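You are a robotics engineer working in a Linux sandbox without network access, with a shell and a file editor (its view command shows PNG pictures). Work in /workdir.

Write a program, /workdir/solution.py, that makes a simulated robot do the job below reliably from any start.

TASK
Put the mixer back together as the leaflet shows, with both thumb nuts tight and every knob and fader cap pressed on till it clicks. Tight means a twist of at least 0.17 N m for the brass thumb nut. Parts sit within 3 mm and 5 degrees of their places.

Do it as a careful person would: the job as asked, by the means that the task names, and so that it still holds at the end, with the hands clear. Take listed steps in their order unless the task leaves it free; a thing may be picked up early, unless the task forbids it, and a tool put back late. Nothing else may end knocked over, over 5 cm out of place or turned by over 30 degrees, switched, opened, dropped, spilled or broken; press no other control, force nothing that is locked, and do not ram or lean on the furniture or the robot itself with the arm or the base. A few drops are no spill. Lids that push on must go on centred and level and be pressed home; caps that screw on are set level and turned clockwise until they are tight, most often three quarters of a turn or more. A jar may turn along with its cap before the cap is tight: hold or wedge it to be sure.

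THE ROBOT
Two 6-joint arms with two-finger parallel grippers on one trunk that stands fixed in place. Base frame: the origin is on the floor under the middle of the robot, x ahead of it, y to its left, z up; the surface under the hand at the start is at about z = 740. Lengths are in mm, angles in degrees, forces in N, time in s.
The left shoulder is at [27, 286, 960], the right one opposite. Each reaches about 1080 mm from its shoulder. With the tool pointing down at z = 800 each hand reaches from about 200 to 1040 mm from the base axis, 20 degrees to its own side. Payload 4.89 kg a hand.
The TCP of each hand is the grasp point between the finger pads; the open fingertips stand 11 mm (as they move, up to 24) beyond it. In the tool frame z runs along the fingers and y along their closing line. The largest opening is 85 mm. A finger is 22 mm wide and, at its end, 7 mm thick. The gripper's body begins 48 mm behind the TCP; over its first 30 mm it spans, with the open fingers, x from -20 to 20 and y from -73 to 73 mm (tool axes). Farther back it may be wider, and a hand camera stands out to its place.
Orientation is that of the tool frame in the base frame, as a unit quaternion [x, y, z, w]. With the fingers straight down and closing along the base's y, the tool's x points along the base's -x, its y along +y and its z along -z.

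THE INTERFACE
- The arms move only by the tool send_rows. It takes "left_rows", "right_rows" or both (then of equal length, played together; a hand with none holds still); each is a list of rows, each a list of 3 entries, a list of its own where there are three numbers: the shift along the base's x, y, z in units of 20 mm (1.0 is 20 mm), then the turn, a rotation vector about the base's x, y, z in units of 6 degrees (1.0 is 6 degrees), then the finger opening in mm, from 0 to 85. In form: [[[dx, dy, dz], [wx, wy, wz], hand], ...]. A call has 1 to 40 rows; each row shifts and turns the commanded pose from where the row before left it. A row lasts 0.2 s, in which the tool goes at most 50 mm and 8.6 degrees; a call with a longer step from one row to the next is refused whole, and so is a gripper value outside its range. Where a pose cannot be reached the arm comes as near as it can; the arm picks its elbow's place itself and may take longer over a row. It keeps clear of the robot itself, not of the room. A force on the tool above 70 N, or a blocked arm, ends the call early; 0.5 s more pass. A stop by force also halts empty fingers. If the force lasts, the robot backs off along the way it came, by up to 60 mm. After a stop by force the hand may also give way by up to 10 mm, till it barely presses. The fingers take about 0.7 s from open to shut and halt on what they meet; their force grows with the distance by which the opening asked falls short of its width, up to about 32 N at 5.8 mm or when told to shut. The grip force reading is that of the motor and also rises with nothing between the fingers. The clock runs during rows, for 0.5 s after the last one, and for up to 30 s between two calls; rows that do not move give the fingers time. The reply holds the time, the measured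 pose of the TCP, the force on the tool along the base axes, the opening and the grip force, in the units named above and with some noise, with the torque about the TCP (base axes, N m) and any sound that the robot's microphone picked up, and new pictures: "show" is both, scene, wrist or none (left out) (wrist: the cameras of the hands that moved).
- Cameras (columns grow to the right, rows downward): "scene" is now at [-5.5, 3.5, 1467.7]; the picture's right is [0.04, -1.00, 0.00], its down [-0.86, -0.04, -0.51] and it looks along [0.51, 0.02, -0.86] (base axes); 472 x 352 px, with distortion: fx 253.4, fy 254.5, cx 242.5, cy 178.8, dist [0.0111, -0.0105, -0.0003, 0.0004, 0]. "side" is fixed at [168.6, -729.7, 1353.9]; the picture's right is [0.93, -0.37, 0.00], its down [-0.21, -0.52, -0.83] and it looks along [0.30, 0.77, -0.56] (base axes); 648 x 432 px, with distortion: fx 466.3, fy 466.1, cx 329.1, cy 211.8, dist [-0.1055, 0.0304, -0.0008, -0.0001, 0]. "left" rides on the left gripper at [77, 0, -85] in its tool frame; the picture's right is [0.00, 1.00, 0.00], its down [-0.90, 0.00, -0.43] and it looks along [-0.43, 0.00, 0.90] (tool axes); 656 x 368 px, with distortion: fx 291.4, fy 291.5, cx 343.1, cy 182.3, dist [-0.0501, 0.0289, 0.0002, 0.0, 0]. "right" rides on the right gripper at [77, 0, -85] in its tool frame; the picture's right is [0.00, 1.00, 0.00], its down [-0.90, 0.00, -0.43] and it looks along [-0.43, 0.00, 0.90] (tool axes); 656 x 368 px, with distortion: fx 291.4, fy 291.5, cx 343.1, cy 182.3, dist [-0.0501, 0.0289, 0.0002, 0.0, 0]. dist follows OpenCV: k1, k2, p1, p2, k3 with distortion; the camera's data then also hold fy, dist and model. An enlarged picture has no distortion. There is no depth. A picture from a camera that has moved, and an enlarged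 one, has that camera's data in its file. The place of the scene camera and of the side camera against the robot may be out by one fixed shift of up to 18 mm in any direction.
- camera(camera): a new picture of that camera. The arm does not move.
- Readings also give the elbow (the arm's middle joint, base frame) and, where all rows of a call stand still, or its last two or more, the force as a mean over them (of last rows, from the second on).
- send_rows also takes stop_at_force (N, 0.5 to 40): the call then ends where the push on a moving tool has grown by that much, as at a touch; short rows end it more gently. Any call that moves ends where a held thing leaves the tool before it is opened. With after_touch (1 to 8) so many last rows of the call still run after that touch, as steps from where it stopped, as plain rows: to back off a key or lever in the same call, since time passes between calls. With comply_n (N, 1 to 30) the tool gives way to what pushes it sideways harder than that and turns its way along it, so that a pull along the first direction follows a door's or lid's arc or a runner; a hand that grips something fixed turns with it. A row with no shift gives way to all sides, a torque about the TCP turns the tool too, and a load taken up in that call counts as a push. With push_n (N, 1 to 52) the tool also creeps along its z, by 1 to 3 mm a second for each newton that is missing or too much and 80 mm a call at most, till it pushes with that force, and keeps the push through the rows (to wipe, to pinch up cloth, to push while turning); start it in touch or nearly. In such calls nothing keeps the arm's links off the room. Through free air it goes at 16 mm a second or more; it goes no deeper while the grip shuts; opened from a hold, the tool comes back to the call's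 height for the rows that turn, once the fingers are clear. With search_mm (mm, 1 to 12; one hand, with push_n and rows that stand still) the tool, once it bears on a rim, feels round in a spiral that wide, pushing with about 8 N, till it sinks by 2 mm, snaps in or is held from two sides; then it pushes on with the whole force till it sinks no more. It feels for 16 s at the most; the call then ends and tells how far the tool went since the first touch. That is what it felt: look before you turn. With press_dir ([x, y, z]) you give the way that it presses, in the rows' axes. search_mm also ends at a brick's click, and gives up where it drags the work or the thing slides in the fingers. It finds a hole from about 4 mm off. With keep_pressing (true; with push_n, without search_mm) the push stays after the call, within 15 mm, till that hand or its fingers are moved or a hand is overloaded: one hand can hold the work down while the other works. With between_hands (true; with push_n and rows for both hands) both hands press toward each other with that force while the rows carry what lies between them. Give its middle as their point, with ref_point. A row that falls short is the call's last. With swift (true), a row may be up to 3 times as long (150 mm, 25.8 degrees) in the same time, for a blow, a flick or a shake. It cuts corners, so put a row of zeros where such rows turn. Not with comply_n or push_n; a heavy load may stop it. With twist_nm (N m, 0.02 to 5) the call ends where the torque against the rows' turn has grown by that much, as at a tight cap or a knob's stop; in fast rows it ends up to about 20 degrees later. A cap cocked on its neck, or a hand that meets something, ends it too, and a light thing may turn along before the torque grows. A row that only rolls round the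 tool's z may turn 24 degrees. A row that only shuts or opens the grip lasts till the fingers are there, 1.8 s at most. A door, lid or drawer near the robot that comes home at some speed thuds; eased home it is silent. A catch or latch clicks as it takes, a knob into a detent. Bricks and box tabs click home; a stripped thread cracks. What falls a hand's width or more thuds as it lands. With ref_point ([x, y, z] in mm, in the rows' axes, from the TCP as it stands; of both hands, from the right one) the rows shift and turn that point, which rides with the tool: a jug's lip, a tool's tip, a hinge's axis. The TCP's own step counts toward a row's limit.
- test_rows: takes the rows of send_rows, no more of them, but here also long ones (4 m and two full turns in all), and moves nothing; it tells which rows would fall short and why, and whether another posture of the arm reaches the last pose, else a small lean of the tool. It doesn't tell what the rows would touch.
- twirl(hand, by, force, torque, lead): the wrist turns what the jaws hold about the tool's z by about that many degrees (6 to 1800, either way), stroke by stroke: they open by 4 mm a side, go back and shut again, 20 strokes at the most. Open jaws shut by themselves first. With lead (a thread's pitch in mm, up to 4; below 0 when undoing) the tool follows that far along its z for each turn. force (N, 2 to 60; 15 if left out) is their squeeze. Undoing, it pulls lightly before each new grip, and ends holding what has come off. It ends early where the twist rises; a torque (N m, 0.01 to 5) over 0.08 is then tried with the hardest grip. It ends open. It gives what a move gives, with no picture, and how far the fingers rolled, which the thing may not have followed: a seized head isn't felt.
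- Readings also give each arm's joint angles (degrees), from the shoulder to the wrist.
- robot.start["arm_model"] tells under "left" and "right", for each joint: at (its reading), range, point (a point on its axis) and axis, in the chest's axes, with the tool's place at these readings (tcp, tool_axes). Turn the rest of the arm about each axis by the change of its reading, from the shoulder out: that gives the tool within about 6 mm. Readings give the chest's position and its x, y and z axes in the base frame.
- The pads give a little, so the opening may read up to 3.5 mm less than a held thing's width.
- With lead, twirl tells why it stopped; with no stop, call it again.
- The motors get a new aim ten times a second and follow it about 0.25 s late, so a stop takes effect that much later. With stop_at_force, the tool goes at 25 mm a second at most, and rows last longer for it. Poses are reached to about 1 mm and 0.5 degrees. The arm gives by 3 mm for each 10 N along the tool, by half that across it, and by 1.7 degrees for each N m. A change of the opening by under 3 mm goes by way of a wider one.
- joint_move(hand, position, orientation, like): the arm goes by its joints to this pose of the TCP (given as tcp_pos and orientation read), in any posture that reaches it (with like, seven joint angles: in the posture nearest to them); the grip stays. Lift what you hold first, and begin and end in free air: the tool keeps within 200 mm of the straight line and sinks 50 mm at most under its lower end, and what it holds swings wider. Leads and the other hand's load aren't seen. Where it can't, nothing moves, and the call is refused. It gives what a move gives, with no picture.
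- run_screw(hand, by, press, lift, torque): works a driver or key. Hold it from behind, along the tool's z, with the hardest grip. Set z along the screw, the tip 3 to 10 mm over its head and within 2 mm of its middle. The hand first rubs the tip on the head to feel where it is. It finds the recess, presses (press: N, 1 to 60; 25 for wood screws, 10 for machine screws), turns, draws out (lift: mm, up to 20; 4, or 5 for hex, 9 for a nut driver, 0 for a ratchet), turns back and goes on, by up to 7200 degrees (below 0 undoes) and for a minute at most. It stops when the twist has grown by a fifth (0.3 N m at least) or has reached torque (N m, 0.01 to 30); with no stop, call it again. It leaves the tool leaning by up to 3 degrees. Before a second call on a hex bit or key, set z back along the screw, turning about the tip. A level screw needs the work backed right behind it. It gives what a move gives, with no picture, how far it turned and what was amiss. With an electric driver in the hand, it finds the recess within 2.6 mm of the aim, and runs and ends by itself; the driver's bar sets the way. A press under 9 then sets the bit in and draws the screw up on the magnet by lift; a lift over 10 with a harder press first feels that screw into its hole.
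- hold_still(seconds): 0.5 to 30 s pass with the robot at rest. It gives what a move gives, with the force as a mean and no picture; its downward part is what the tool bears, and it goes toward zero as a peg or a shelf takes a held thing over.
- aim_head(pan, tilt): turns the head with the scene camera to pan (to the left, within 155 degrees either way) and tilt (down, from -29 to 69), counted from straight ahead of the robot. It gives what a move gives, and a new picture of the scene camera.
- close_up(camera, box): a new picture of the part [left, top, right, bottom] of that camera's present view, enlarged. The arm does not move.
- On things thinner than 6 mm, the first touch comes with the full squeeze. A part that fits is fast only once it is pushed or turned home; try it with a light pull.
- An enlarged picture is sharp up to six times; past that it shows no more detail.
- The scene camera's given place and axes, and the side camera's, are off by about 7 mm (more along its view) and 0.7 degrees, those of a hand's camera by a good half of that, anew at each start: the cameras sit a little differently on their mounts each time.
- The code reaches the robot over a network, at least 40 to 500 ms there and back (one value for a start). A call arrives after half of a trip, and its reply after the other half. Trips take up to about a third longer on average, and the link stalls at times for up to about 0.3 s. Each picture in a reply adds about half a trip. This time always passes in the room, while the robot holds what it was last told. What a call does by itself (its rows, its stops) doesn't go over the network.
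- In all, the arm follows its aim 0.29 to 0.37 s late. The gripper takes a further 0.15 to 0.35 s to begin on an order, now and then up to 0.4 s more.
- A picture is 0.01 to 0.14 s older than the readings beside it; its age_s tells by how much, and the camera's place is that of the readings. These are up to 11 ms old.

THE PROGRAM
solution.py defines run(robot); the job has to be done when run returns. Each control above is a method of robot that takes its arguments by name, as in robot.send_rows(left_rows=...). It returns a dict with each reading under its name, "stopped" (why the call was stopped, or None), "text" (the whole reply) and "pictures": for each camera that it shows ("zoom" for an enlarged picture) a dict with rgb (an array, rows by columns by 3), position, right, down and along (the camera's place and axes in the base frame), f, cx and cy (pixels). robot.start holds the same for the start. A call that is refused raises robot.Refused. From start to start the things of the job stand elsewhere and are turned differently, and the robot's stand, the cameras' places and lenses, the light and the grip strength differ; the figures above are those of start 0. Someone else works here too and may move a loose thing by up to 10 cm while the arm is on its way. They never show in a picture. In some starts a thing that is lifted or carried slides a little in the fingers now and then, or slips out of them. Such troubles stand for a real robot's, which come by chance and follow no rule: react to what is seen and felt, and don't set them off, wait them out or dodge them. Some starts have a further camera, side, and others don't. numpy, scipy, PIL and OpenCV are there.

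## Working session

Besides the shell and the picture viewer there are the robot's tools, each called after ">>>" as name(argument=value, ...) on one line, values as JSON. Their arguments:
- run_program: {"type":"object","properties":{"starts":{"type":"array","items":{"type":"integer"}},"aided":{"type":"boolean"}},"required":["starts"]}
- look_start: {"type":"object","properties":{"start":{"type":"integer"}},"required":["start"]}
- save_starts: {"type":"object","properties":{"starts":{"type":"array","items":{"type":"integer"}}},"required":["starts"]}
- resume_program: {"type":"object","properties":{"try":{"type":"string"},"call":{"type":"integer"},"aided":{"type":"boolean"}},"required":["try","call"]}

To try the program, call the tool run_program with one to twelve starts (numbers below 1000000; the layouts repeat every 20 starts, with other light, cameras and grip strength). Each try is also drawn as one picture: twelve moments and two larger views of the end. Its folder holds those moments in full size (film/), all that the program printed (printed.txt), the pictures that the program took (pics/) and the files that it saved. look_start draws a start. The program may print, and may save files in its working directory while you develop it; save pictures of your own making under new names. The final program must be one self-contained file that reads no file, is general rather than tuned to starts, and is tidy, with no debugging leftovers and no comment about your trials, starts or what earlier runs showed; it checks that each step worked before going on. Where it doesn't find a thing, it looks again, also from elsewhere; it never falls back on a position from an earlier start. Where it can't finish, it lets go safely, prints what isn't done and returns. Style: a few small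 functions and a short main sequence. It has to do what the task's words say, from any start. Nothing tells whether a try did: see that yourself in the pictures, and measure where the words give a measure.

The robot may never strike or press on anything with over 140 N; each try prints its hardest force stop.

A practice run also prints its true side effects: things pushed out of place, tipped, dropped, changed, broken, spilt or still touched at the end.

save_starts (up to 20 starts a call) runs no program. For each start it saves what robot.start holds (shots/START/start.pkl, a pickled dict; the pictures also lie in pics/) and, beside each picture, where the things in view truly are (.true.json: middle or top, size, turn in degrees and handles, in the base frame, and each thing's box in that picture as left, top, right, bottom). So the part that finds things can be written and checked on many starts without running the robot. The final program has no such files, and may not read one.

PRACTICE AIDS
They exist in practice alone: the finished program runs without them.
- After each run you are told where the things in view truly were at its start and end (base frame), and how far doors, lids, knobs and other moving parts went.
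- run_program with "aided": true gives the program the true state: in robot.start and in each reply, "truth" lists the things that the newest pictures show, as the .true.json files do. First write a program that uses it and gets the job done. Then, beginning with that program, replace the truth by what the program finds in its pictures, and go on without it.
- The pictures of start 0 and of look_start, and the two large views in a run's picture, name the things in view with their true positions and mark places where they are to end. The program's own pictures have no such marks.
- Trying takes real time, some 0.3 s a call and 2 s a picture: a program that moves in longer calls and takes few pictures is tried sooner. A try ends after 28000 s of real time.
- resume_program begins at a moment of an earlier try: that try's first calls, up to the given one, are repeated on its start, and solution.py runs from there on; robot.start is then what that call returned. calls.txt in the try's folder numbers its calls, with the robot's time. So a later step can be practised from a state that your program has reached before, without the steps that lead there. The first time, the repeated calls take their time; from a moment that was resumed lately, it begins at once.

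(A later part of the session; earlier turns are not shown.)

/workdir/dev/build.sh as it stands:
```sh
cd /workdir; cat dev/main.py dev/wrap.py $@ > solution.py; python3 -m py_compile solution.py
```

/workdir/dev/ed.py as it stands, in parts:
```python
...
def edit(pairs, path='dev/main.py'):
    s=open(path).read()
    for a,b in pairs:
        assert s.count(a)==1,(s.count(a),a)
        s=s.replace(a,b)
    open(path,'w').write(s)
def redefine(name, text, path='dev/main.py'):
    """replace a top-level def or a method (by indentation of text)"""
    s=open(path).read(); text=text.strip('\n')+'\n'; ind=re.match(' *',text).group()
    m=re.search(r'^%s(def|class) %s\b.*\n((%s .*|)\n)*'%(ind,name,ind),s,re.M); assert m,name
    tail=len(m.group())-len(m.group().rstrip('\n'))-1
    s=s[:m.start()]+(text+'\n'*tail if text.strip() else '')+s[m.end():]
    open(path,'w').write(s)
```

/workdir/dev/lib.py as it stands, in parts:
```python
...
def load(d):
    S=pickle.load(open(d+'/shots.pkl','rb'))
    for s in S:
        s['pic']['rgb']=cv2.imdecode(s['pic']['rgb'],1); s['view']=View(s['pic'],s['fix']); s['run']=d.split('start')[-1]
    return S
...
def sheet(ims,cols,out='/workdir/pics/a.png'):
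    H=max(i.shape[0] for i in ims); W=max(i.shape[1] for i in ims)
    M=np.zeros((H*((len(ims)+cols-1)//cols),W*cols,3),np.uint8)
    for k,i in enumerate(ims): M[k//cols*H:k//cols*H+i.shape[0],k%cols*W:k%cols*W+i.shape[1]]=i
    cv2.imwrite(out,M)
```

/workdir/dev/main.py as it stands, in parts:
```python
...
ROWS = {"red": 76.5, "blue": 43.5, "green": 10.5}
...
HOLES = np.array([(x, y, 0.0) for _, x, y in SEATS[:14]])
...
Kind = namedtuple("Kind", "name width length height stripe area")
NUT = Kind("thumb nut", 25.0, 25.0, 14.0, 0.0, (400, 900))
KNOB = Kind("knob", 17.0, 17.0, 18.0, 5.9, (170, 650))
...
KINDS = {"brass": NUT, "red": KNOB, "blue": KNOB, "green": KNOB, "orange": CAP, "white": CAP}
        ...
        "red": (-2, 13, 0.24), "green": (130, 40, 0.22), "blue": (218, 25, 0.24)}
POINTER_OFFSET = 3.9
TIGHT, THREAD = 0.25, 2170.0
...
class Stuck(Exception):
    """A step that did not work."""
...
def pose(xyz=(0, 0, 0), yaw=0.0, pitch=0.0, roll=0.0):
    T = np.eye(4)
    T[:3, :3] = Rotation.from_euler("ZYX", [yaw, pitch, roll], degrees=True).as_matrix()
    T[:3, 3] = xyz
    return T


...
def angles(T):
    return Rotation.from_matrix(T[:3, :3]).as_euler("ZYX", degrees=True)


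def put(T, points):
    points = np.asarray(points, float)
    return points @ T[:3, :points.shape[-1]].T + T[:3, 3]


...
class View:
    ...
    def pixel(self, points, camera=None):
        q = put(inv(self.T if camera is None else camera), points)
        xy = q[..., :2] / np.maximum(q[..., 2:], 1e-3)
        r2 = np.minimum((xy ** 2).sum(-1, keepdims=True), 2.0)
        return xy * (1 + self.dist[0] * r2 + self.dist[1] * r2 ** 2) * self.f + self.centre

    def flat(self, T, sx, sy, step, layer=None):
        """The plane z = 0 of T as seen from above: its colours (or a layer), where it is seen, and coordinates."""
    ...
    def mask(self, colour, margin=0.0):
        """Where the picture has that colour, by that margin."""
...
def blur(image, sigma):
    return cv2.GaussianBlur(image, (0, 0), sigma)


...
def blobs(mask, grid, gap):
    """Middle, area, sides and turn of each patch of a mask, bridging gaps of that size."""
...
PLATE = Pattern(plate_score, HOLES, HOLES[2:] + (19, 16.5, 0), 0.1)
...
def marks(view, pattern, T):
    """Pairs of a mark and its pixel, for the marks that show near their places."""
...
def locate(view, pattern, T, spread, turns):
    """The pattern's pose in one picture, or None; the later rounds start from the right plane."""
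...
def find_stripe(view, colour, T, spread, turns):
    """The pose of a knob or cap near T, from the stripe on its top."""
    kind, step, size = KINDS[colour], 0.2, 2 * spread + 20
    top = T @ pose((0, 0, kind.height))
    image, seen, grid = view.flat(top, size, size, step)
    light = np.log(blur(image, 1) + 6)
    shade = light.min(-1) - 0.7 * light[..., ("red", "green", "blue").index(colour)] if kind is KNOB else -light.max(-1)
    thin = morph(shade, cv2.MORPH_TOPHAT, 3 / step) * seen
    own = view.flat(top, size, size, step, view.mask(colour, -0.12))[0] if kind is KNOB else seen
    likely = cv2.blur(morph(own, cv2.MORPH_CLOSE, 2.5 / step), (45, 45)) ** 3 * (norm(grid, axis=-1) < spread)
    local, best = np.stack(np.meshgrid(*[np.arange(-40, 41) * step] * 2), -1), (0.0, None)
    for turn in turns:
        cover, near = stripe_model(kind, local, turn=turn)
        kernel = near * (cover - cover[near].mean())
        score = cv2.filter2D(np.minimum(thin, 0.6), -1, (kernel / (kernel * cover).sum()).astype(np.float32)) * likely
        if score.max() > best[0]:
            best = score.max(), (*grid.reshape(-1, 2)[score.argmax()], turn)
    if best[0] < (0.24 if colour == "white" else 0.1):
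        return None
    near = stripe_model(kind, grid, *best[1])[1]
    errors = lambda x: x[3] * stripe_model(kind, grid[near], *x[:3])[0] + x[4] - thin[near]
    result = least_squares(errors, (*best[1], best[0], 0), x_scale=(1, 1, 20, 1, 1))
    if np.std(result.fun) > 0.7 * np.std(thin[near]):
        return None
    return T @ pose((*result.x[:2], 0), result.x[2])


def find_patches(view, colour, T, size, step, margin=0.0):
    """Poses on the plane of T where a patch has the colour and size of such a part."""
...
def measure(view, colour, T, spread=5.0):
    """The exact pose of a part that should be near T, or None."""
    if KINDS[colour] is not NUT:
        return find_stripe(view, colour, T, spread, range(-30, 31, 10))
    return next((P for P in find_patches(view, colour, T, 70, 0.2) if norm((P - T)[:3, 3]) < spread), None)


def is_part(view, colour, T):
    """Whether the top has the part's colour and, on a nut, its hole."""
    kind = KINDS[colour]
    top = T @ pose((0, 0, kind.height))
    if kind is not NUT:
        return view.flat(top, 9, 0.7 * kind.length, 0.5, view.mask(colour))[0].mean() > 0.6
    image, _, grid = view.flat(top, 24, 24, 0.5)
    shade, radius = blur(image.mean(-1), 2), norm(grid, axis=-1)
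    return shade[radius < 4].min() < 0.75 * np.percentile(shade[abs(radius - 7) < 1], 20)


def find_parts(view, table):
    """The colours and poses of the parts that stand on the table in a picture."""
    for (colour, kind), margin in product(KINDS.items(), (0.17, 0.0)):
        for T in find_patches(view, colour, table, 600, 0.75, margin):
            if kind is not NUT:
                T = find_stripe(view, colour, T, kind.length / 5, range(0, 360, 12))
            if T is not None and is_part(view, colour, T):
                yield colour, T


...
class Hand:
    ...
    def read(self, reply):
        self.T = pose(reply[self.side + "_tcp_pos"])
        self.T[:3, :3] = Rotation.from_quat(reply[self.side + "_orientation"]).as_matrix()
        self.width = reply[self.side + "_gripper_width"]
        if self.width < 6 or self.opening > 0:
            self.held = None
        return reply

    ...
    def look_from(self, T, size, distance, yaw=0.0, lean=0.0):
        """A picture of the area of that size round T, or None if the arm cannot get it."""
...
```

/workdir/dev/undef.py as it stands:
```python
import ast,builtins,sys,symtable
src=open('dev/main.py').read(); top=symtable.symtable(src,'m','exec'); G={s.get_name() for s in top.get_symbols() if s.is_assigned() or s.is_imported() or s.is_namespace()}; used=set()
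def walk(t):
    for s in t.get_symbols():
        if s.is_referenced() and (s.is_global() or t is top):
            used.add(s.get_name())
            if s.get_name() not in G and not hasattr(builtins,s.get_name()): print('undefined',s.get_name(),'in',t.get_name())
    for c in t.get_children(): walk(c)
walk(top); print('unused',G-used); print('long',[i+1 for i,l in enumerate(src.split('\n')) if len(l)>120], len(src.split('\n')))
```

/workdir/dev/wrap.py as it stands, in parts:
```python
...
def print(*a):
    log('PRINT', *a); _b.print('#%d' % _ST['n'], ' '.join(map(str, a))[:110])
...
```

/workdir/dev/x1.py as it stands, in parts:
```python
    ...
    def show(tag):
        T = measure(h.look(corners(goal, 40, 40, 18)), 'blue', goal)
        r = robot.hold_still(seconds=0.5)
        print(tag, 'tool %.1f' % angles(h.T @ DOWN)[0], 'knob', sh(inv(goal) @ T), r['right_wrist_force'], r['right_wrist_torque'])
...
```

```bash
cd /workdir; cat dev/t14.py; echo ------; cat dev/t15.py; echo ------; cat dev/lib.py; echo -----; cat dev/ed.py; echo ----; cat dev/wrap.py; ls runs
```

```text
exec(open('/workdir/dev/lib.py').read())
class H:
    def look_from(s,area,*a):
        if s.used: return None
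        s.used=1; return s.v
for d in sys.argv[1:]:
  for s in load(d):
    v=s['view']; t=time.time()
    if 'find_plate' in s['tag'] and s['n']<80:
        u=v.T[:3,:3]@[(328-v.centre[0])/v.f,(v.size[1]/2-v.centre[1])/v.f,1]; c=v.T[:3,3]+u*(743-v.T[2,3])/u[2]
        h=H(); h.used=0; h.v=v; h.mixer=pose(c-(0,230,0)); h.table=740
        try: P=find_plate(h); print(s['run'],s['n'],P[:3,3].round(1),angles(P).round(1),round(time.time()-t,1))
        except Stuck: print(s['run'],s['n'],'none',round(time.time()-t,1))
------
exec(open('/workdir/dev/lib.py').read())
L=json.load(open('dev/layouts.json')); out=[]
for d in sys.argv[1:]:
  S=[s for s in load(d) if 'scan' in s['tag']][:6]
  for s in S:
    v=s['view']; hsv=cv2.cvtColor(v.balanced().astype(np.float32),cv2.COLOR_RGB2HSV)
    for t in L[str(int(s['run'])%20)]:
        if 'nut' in t['name']:
            T=pose((*t['centre'][:2],740)); im,seen,g=v.flat(T@pose((0,0,14)),30,30,0.5,hsv)
            if seen.all():
                r=norm(g,axis=-1); m=np.median(im[abs(r-7)<1],axis=0)
                f=[P for c,P in find_parts(v,T) if c=='brass'] 
                ok=any(norm((P-T)[:2,3])<8 for P in f)
                if not ok or m[2]>1.2: print(s['run'],s['n'],t['centre'][:2],'hsv',m,'found' if ok else 'MISSED')
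------
import sys,time,pickle,json,glob
exec(open('/workdir/dev/main.py').read())
np.set_printoptions(suppress=True,linewidth=170,precision=2)
def load(d):
    S=pickle.load(open(d+'/shots.pkl','rb'))
    for s in S:
        s['pic']['rgb']=cv2.imdecode(s['pic']['rgb'],1); s['view']=View(s['pic'],s['fix']); s['run']=d.split('start')[-1]
    return S
def tile(s,sc=0.5,text='',crop=None,marks=()):
    im=s['pic']['rgb'][...,::-1].copy()
    for T,col in marks:
        if T is None: continue
        h=KINDS[s['colour']].height; a,b=s['view'].pixel(put(T,[(0,0,h),(0,6,h)])).astype(int)
        cv2.circle(im,tuple(a),4,col,1); cv2.line(im,tuple(a),tuple(b),col,1)
    if crop: im=im[:,328-crop//2:328+crop//2]
    im=cv2.resize(im,None,fx=sc,fy=sc,interpolation=cv2.INTER_AREA)
    cv2.putText(im,'%s #%d %s'%(s['run'],s['n'],text),(3,13),0,0.45,(0,255,255),1); return im
def sheet(ims,cols,out='/workdir/pics/a.png'):
    H=max(i.shape[0] for i in ims); W=max(i.shape[1] for i in ims)
    M=np.zeros((H*((len(ims)+cols-1)//cols),W*cols,3),np.uint8)
    for k,i in enumerate(ims): M[k//cols*H:k//cols*H+i.shape[0],k%cols*W:k%cols*W+i.shape[1]]=i
    cv2.imwrite(out,M)
-----
import re
def edit(pairs, path='dev/main.py'):
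    s=open(path).read()
    for a,b in pairs:
        assert s.count(a)==1,(s.count(a),a)
        s=s.replace(a,b)
    open(path,'w').write(s)
def redefine(name, text, path='dev/main.py'):
    """replace a top-level def or a method (by indentation of text)"""
    s=open(path).read(); text=text.strip('\n')+'\n'; ind=re.match(' *',text).group()
    m=re.search(r'^%s(def|class) %s\b.*\n((%s .*|)\n)*'%(ind,name,ind),s,re.M); assert m,name
    tail=len(m.group())-len(m.group().rstrip('\n'))-1
    s=s[:m.start()]+(text+'\n'*tail if text.strip() else '')+s[m.end():]
    open(path,'w').write(s)
----


# ======== development logging (not part of the final program) ========
import pickle as _pk, sys as _sys, traceback as _tb, builtins as _b
np.set_printoptions(suppress=True, linewidth=200, precision=1)
_LOG, _SHOTS, _ST = open('log.txt', 'w'), [], {'t': 0, 'n': 0}
def log(*a):
    _b.print('%4d %6.1f' % (_ST['n'], _ST['t']), *a, file=_LOG, flush=True)
def sh(T):
    if T is None: return 'None'
    if isinstance(T, np.ndarray) and T.shape == (4, 4): return str(T[:3, 3]) + str(angles(T if T[2, 2] > 0 else T @ DOWN))
    if isinstance(T, Grasp): return 'Grasp %s %s at %s tool %s w%.0f goal %s' % (T.hand.side, T.part.colour, sh(T.part.T), angles(T.part.T @ T.local @ DOWN), T.width, sh(T.goal))
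    return str(T)
class _Robot:
    def __init__(s, r): s.r = r; s.start = r.start; s.Refused = r.Refused
    def __getattr__(s, name):
        f = getattr(s.r, name)
        def call(**k):
            rep = f(**k); _ST['n'] += 1; _ST['t'] = rep.get('time_s', _ST['t'])
            who = [x.name for x in _tb.extract_stack()[:-1] if x.name not in ('send', 'w', 'call', '<genexpr>', 'inspect')]
            opts = {a: b for a, b in k.items() if not a.endswith('_rows') and a != 'box'}
            if name == 'close_up':
                h = _sys._getframe(1).f_locals.get('self'); p = dict(rep['pictures']['zoom'])
                p['rgb'] = cv2.imencode('.jpg', p['rgb'], [1, 97, cv2.IMWRITE_JPEG_SAMPLING_FACTOR, cv2.IMWRITE_JPEG_SAMPLING_FACTOR_444])[1]
                _SHOTS.append(dict(n=_ST['n'], tag='/'.join(who[-3:-1]), side=k['camera'], pic=p, T=h.T, fix=h.fix, mixer=h.mixer, w=h.width, now=_ST.get('now')))
            elif name in ('send_rows', 'twirl'):
                side = k.get('hand') or ('left' if 'left_rows' in k else 'right')
                if opts or rep['stopped'] or rep.get('heard'):
                    extra = {a: b for a, b in rep.items() if a not in ('text', 'pictures', 'truth', 'stopped', 'time_s') and not a.startswith(('left', 'right', 'chest', 'head', 'stopped'))}
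                    log('   ', who[-2:], opts, rep[side + '_tcp_pos'], 'F', rep[side + '_wrist_force'], 'w', rep[side + '_gripper_width'], (rep['stopped'] or '')[:130], extra or '')
            return rep
        return call
def _trace(name, after=None):
    f = globals()[name]
    def w(*a, **k):
        r = f(*a, **k); log(name, sh(r), after(r, *a) if after else ''); return r
    globals()[name] = w
def _m(r, view, colour, T, *a):
    _SHOTS[-1].update(colour=colour, guess=T, found=r)
    return colour + ('' if r is None else ' off %s' % sh(inv(T) @ r))
for _n in ('spot_mixer', 'find_plate', 'see_plate', 'fit_plate', 'plan', 'free_spot', 'tighten', 'press_on', 'confirm'):
    _trace(_n)
_trace('measure', _m)
_trace('take', lambda r, g: 'w %.1f held %s' % (g.hand.width, sh(g.hand.held)))
def print(*a):
    log('PRINT', *a); _b.print('#%d' % _ST['n'], ' '.join(map(str, a))[:110])
_trace('measure_mixer', lambda r, h, m: '%s %s fix %s' % (h.side, sh(h.mixer), str(h.fix[:3, 3]) + str(angles(h.fix))))
_trace('fit_part', lambda r, b, c, s: '=========== %s %s' % (c, s[:2, 3]))
_scan = Bench.scan
def _scan2(s, *a, **k):
    _scan(s, *a, **k); log('scan', a, len(s.parts), ' '.join('%s%d' % (c[:2], sum(p.colour == c for p in s.parts)) for c in KINDS), len(s.cards)); _ST['bench'] = s
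Bench.scan = _scan2
_run = run
def run(robot):
    try:
        (globals().get('experiment') or _run)(_Robot(robot))
    except Exception:
        log(_tb.format_exc()); print(_tb.format_exc()[-600:])
    finally:
        _pk.dump(_SHOTS, open('shots.pkl', 'wb'))
002_start3
003_start0
004_start0
005_start0
006_start1
006_start10
006_start11
006_start12
006_start2
006_start3
006_start4
006_start5
006_start6
006_start7
006_start8
006_start9
007_start1
008_start1
009_start1
010_start1
011_start0
011_start1
011_start11
011_start4
012_start1
013_start1
014_start22
014_start23
014_start25
014_start26
014_start27
014_start28
014_start29
014_start30
014_start32
014_start33
014_start34
014_start35
```

```bash
cd /workdir; cat > dev/t16.py <<'EOF'
exec(open('/workdir/dev/lib.py').read())
ims=[]
for d in sys.argv[1:]:
  for s in load(d):
    v=s['view']
    if 'find_plate' in s['tag'] and s['n']<80:
        u=v.T[:3,:3]@[(328-v.centre[0])/v.f,(v.size[1]/2-v.centre[1])/v.f,1]; c=v.T[:3,3]+u*(743-v.T[2,3])/u[2]
        area=pose((*c[:2],743))
        T=locate(v,PLATE,area,130,np.arange(0,360,2.0))
        im=s['pic']['rgb'][...,::-1].copy()
        if T is not None:
            for P in (T,T@pose((0,87,0),180)):
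                m=marks(v,PLATE,P); print(s['run'],s['n'],P[:3,3],angles(P),len(m))
            for p in v.pixel(put(T,HOLES)): cv2.circle(im,tuple(p.astype(int)),8,(0,0,255),1)
            for p in marks(v,PLATE,T)[:,3:]: cv2.circle(im,tuple(p.astype(int)),2,(0,255,0),-1)
        ims.append(im)
sheet(ims,2)
EOF
python3 dev/t16.py runs/014_start27 runs/011_start11
```

```text
27 34 [405.5  373.87 742.02] [94.28 -0.12  0.71] 13
27 34 [318.75 367.37 743.1 ] [-85.72   0.12  -0.71] 12
11 34 [550.39 389.53 742.57] [-91.59  -0.05   0.39] 9
11 34 [637.35 387.12 743.17] [88.41  0.05 -0.39] 9
```

View /workdir/pics/a.png

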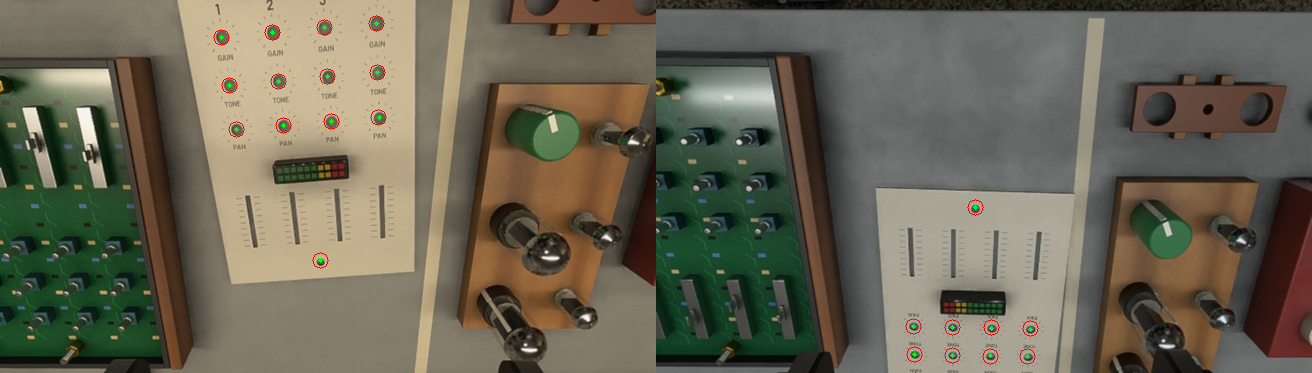

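```bash
cd /workdir; python3 - <<'EOF'
import sys; sys.path.insert(0,'dev')
from ed import *
redefine('find_plate','''
def spot_plate(hand, xy):
    """The likeliest pose of the faceplate near a place, flat or sloping, and how many of its holes show."""
    area = pose((*xy, hand.table + 3))
    view, best = hand.look_from(area, (360, 400), 420), (area, 0)
    for height, slope in [(0, 0), *product((30, 15, 45, 60), (-18, 18, 0))] if view else ():
        T = locate(view, PLATE, area @ pose((0, 0, height), roll=slope), 130, np.arange(0, 360, 2.0))
        for plate in () if T is None else (T, T @ pose((0, 2 * ROWS["blue"], 0), 180)):
            best = max(best, (plate, len(marks(view, PLATE, plate))), key=itemgetter(1))
        if best[1] == len(HOLES):
            break
    return best


def find_plate(hand):
    """Looks for the loose faceplate round the mixer, leaning against it and on it."""
    for offset in ((0, 230), (0, 60), (0, 330), (100, 200), (-120, 200), (-100, 0), (0, -200)):
        plate, holes = spot_plate(hand, hand.mixer[:2, 3] + offset)
        if 0 < holes < len(HOLES):
            plate, holes = spot_plate(hand, plate[:2, 3])
        if holes >= len(HOLES) - 1:
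            return plate
    raise Stuck("the faceplate is not in sight")
''')
EOF
cat > dev/t17.py <<'EOF'
exec(open('/workdir/dev/lib.py').read())
L=json.load(open('dev/layouts.json')); ims=[]
for a in sys.argv[1:]:
  d,ns=a.split(':')
  for s in load('runs/'+d):
    if s['n'] not in map(int,ns.split(',')): continue
    v=s['view']
    for t in L[str(int(s['run'])%20)]:
        if 'nut' in t['name']:
            T=pose((*t['centre'][:2],740)); P=T@pose((0,0,9.5))
            im,seen,g=v.flat(P,60,60,0.25)
            if seen.mean()>0.9:
                row=[np.clip(im[...,::-1],0,255).astype(np.uint8)]
                for mg in (0.17,0.0):
                    m=v.flat(P,60,60,0.25,v.mask('brass',mg))[0]>0.5
                    row.append(np.dstack([m*255]*3).astype(np.uint8))
                    mm,sn,gg=v.flat(P,90,90,0.75,v.mask('brass',mg))
                    print(s['run'],s['n'],mg,[(b[0][:2].round(1),round(b[1]),np.round(b[2],1),round(b[1]/b[2][0]/b[2][1],2),is_part(v,'brass',T@pose(b[0]))) for b in blobs(mm>0.5,gg,3.0) if b[1]>100])
                r=np.hstack(row); cv2.putText(r,'%s #%d'%(s['run'],s['n']),(3,13),0,0.5,(0,255,255),1); ims.append(r)
sheet(ims,2)
EOF
python3 dev/t17.py 014_start27:58 014_start29:57,60 014_start34:59 011_start0:72 011_start4:59,62
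```

```text
27 58 0.17 [(array([ 0.1, -0.2]), 368, array([21., 21.]), 0.83, np.True_)]
27 58 0.0 []
29 57 0.17 [(array([-31.4,  22.1]), 266, array([ 9.8, 27.8]), 0.98, np.False_), (array([-0.1, -0.2]), 395, array([21.8, 21.8]), 0.84, np.True_)]
29 57 0.0 [(array([ 1.9, -1.1]), 353, array([17.7, 24.6]), 0.81, np.True_)]
29 60 0.17 [(array([-0.5,  0.4]), 393, array([21. , 23.2]), 0.8, np.True_)]
29 60 0.0 []
34 59 0.17 [(array([ 0.1, 42.2]), 123, array([ 6. , 22.5]), 0.91, np.False_), (array([-0.5, -0.6]), 376, array([21.2, 22.3]), 0.8, np.True_), (array([  1.1, -39.6]), 964, array([11.2, 90. ]), 0.95, np.False_)]
34 59 0.0 []
0 72 0.17 [(array([ 1.4, -0.9]), 439, array([23.2, 23.2]), 0.81, np.True_)]
0 72 0.0 [(array([ 1.5, -0.9]), 488, array([24. , 24.8]), 0.82, np.True_)]
0 72 0.17 [(array([ 0.9, -0.8]), 367, array([21., 21.]), 0.83, np.True_)]
0 72 0.0 []
4 59 0.17 [(array([-40.9,   9.4]), 101, array([ 9. , 12.8]), 0.88, np.False_), (array([ 0.6, -0.2]), 382, array([21.7, 21.7]), 0.81, np.True_)]
4 59 0.0 []
4 62 0.17 [(array([-0.3, -0.4]), 372, array([21.5, 21.8]), 0.8, np.True_)]
4 62 0.0 []
```

View /workdir/pics/a.png

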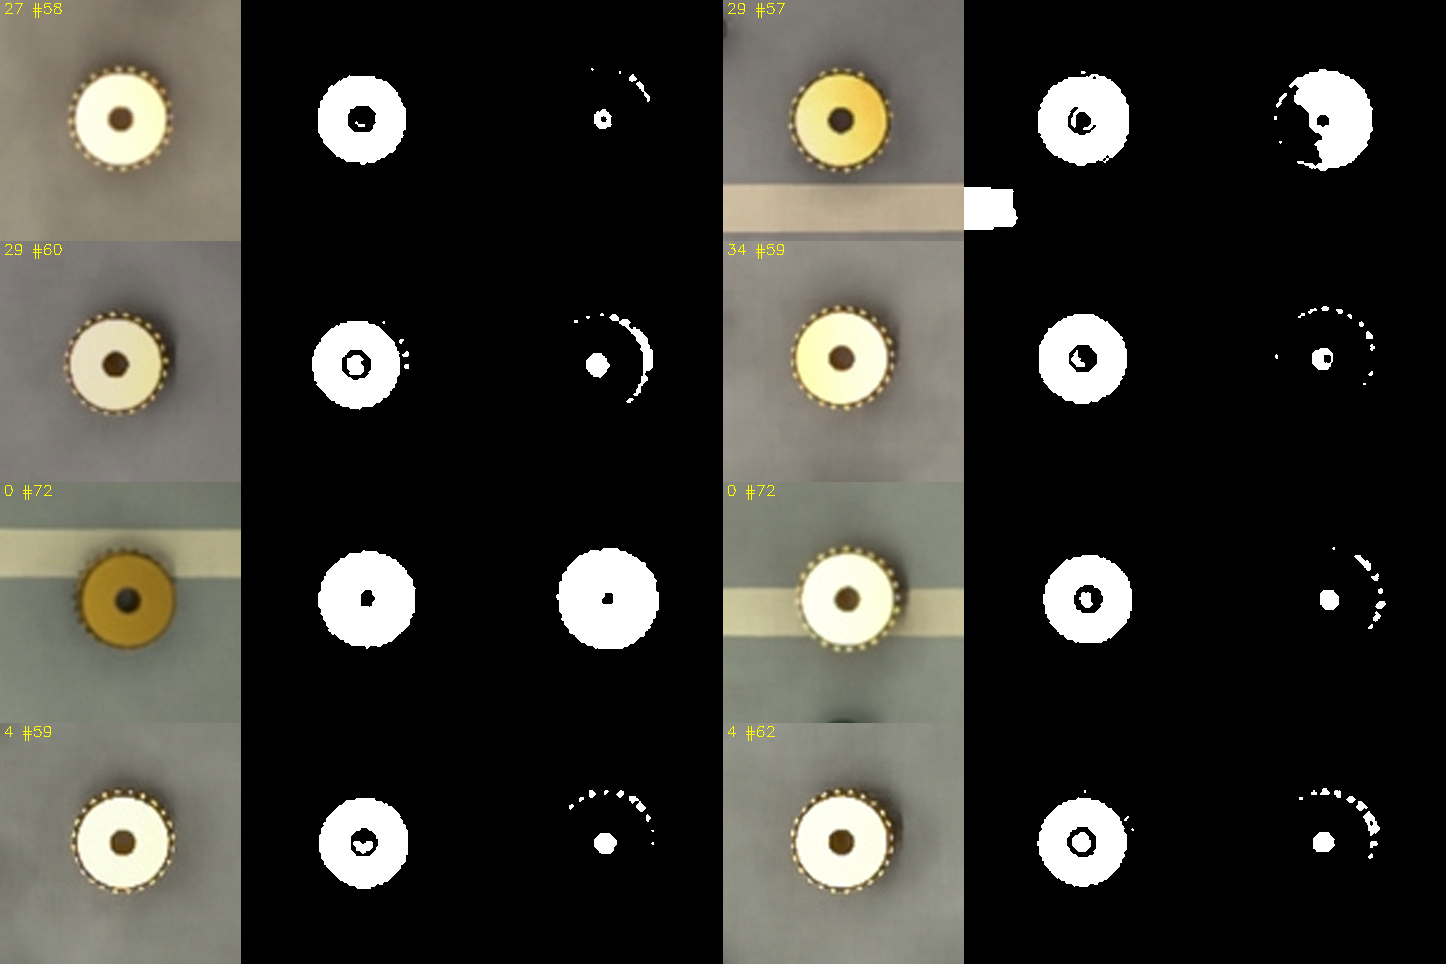

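```bash
cd /workdir; python3 - <<'EOF'
import sys; sys.path.insert(0,'dev')
from ed import *
edit([('14.0, 0.0, (400, 900))','14.0, 0.0, (330, 900))')])
redefine('is_part','''
def is_part(view, colour, T):
    """Whether the top has the part's colour and, on a nut, its hole."""
    kind = KINDS[colour]
    top = T @ pose((0, 0, kind.height))
    if kind is not NUT:
        return view.flat(top, 9, 0.7 * kind.length, 0.5, view.mask(colour))[0].mean() > 0.6
    image, _, grid = view.flat(top, 24, 24, 0.5)
    shade, radius = blur(image.mean(-1), 2), norm(grid, axis=-1)
    brass = view.flat(top, 24, 24, 0.5, view.mask(colour) | view.mask(colour, STRICT))[0]
    ring = abs(radius - 7) < 1
    return brass[ring].mean() > 0.85 and shade[radius < 4].min() < 0.75 * np.percentile(shade[ring], 20)
''')
edit([('product(KINDS.items(), (0.17, 0.0))','product(KINDS.items(), (STRICT, 0.0))'),
('POINTER_OFFSET = 3.9','STRICT, LOOSE = 0.17, -0.12  # margins of saturation\nPOINTER_OFFSET = 3.9'),
('view.mask(colour, -0.12)','view.mask(colour, LOOSE)'),
('''    return next((P for P in find_patches(view, colour, T, 70, 0.2) if norm((P - T)[:3, 3]) < spread), None)''',
'''    patches = (P for margin in (0.0, STRICT) for P in find_patches(view, colour, T, 70, 0.2, margin))
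    return next((P for P in patches if norm((P - T)[:3, 3]) < spread), None)''')])
EOF
python3 dev/t15.py runs/014_* runs/011_* 2>&1 | grep -c found;  python3 dev/t15.py runs/014_start2[79] runs/014_start34 runs/011_start[04] | grep MISSED; cat dev/t12.py
```

```text
32
# mosaic of the scans of a run with parts and card feet as the present code finds them
exec(open('/workdir/dev/lib.py').read())
COL={'red':(0,0,255),'blue':(255,0,0),'green':(0,255,0),'brass':(0,255,255),'orange':(0,128,255),'white':(255,255,255)}
class FH:
    def __init__(s,M): s.mixer=M; s.table=M[2,3]-47
    def viewpoint(s,*a): return 1
    def look_from(s,*a): return s.view
    def park(s): pass
def rebuild(d,upto=70):
    S=[s for s in load(d) if 'scan' in s['tag']]; S=[s for s in S if s['n']<=max(upto,S[5]['n'])]
    b=Bench.__new__(Bench); b.parts,b.fitted,b.spots,b.cards=[],[],[],np.zeros((0,3)); b.left=b.right=FH(S[0]['mixer']); M=b.right.mixer
    C=pose((M[0,3]+60,M[1,3]-110,740),-90); mos=None
    for s in S:
        v=b.right.view=s['view']; u=v.T[:3,:3]@[(328-v.centre[0])/v.f,(v.size[1]/2-v.centre[1])/v.f,1]; c=v.T[:3,3]+u*(740-v.T[2,3])/u[2]
        b.scan(c[:2]); im,seen,g=v.flat(C,900,760,2.0)
        mos=im*seen[...,None] if mos is None else np.where(seen[...,None],im,mos)
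    im=mos[::-1].clip(0,255).astype(np.uint8)[...,::-1].copy(); px=lambda p:(lambda q:(int(q[0]/2+225),int(190-q[1]/2)))(put(inv(C),p))
    for p in b.cards: cv2.circle(im,px(p),1,(255,0,255),-1)
    for p in b.parts: cv2.circle(im,px(p.T[:3,3]),10,COL[p.colour],1)
    cv2.putText(im,S[0]['run']+' '+''.join(str(sum(p.colour==c for p in b.parts)) for c in KINDS),(4,16),0,0.6,(0,255,255),1)
    return b,im
if __name__=='__main__':
    sheet([rebuild(d)[1] for d in sys.argv[1:]],3)
```

```bash
cd /workdir; python3 dev/undef.py; sh dev/build.sh
```

```text
unused {'_', 'run'}
long [150, 221, 478, 657, 658, 700, 719] 873
```

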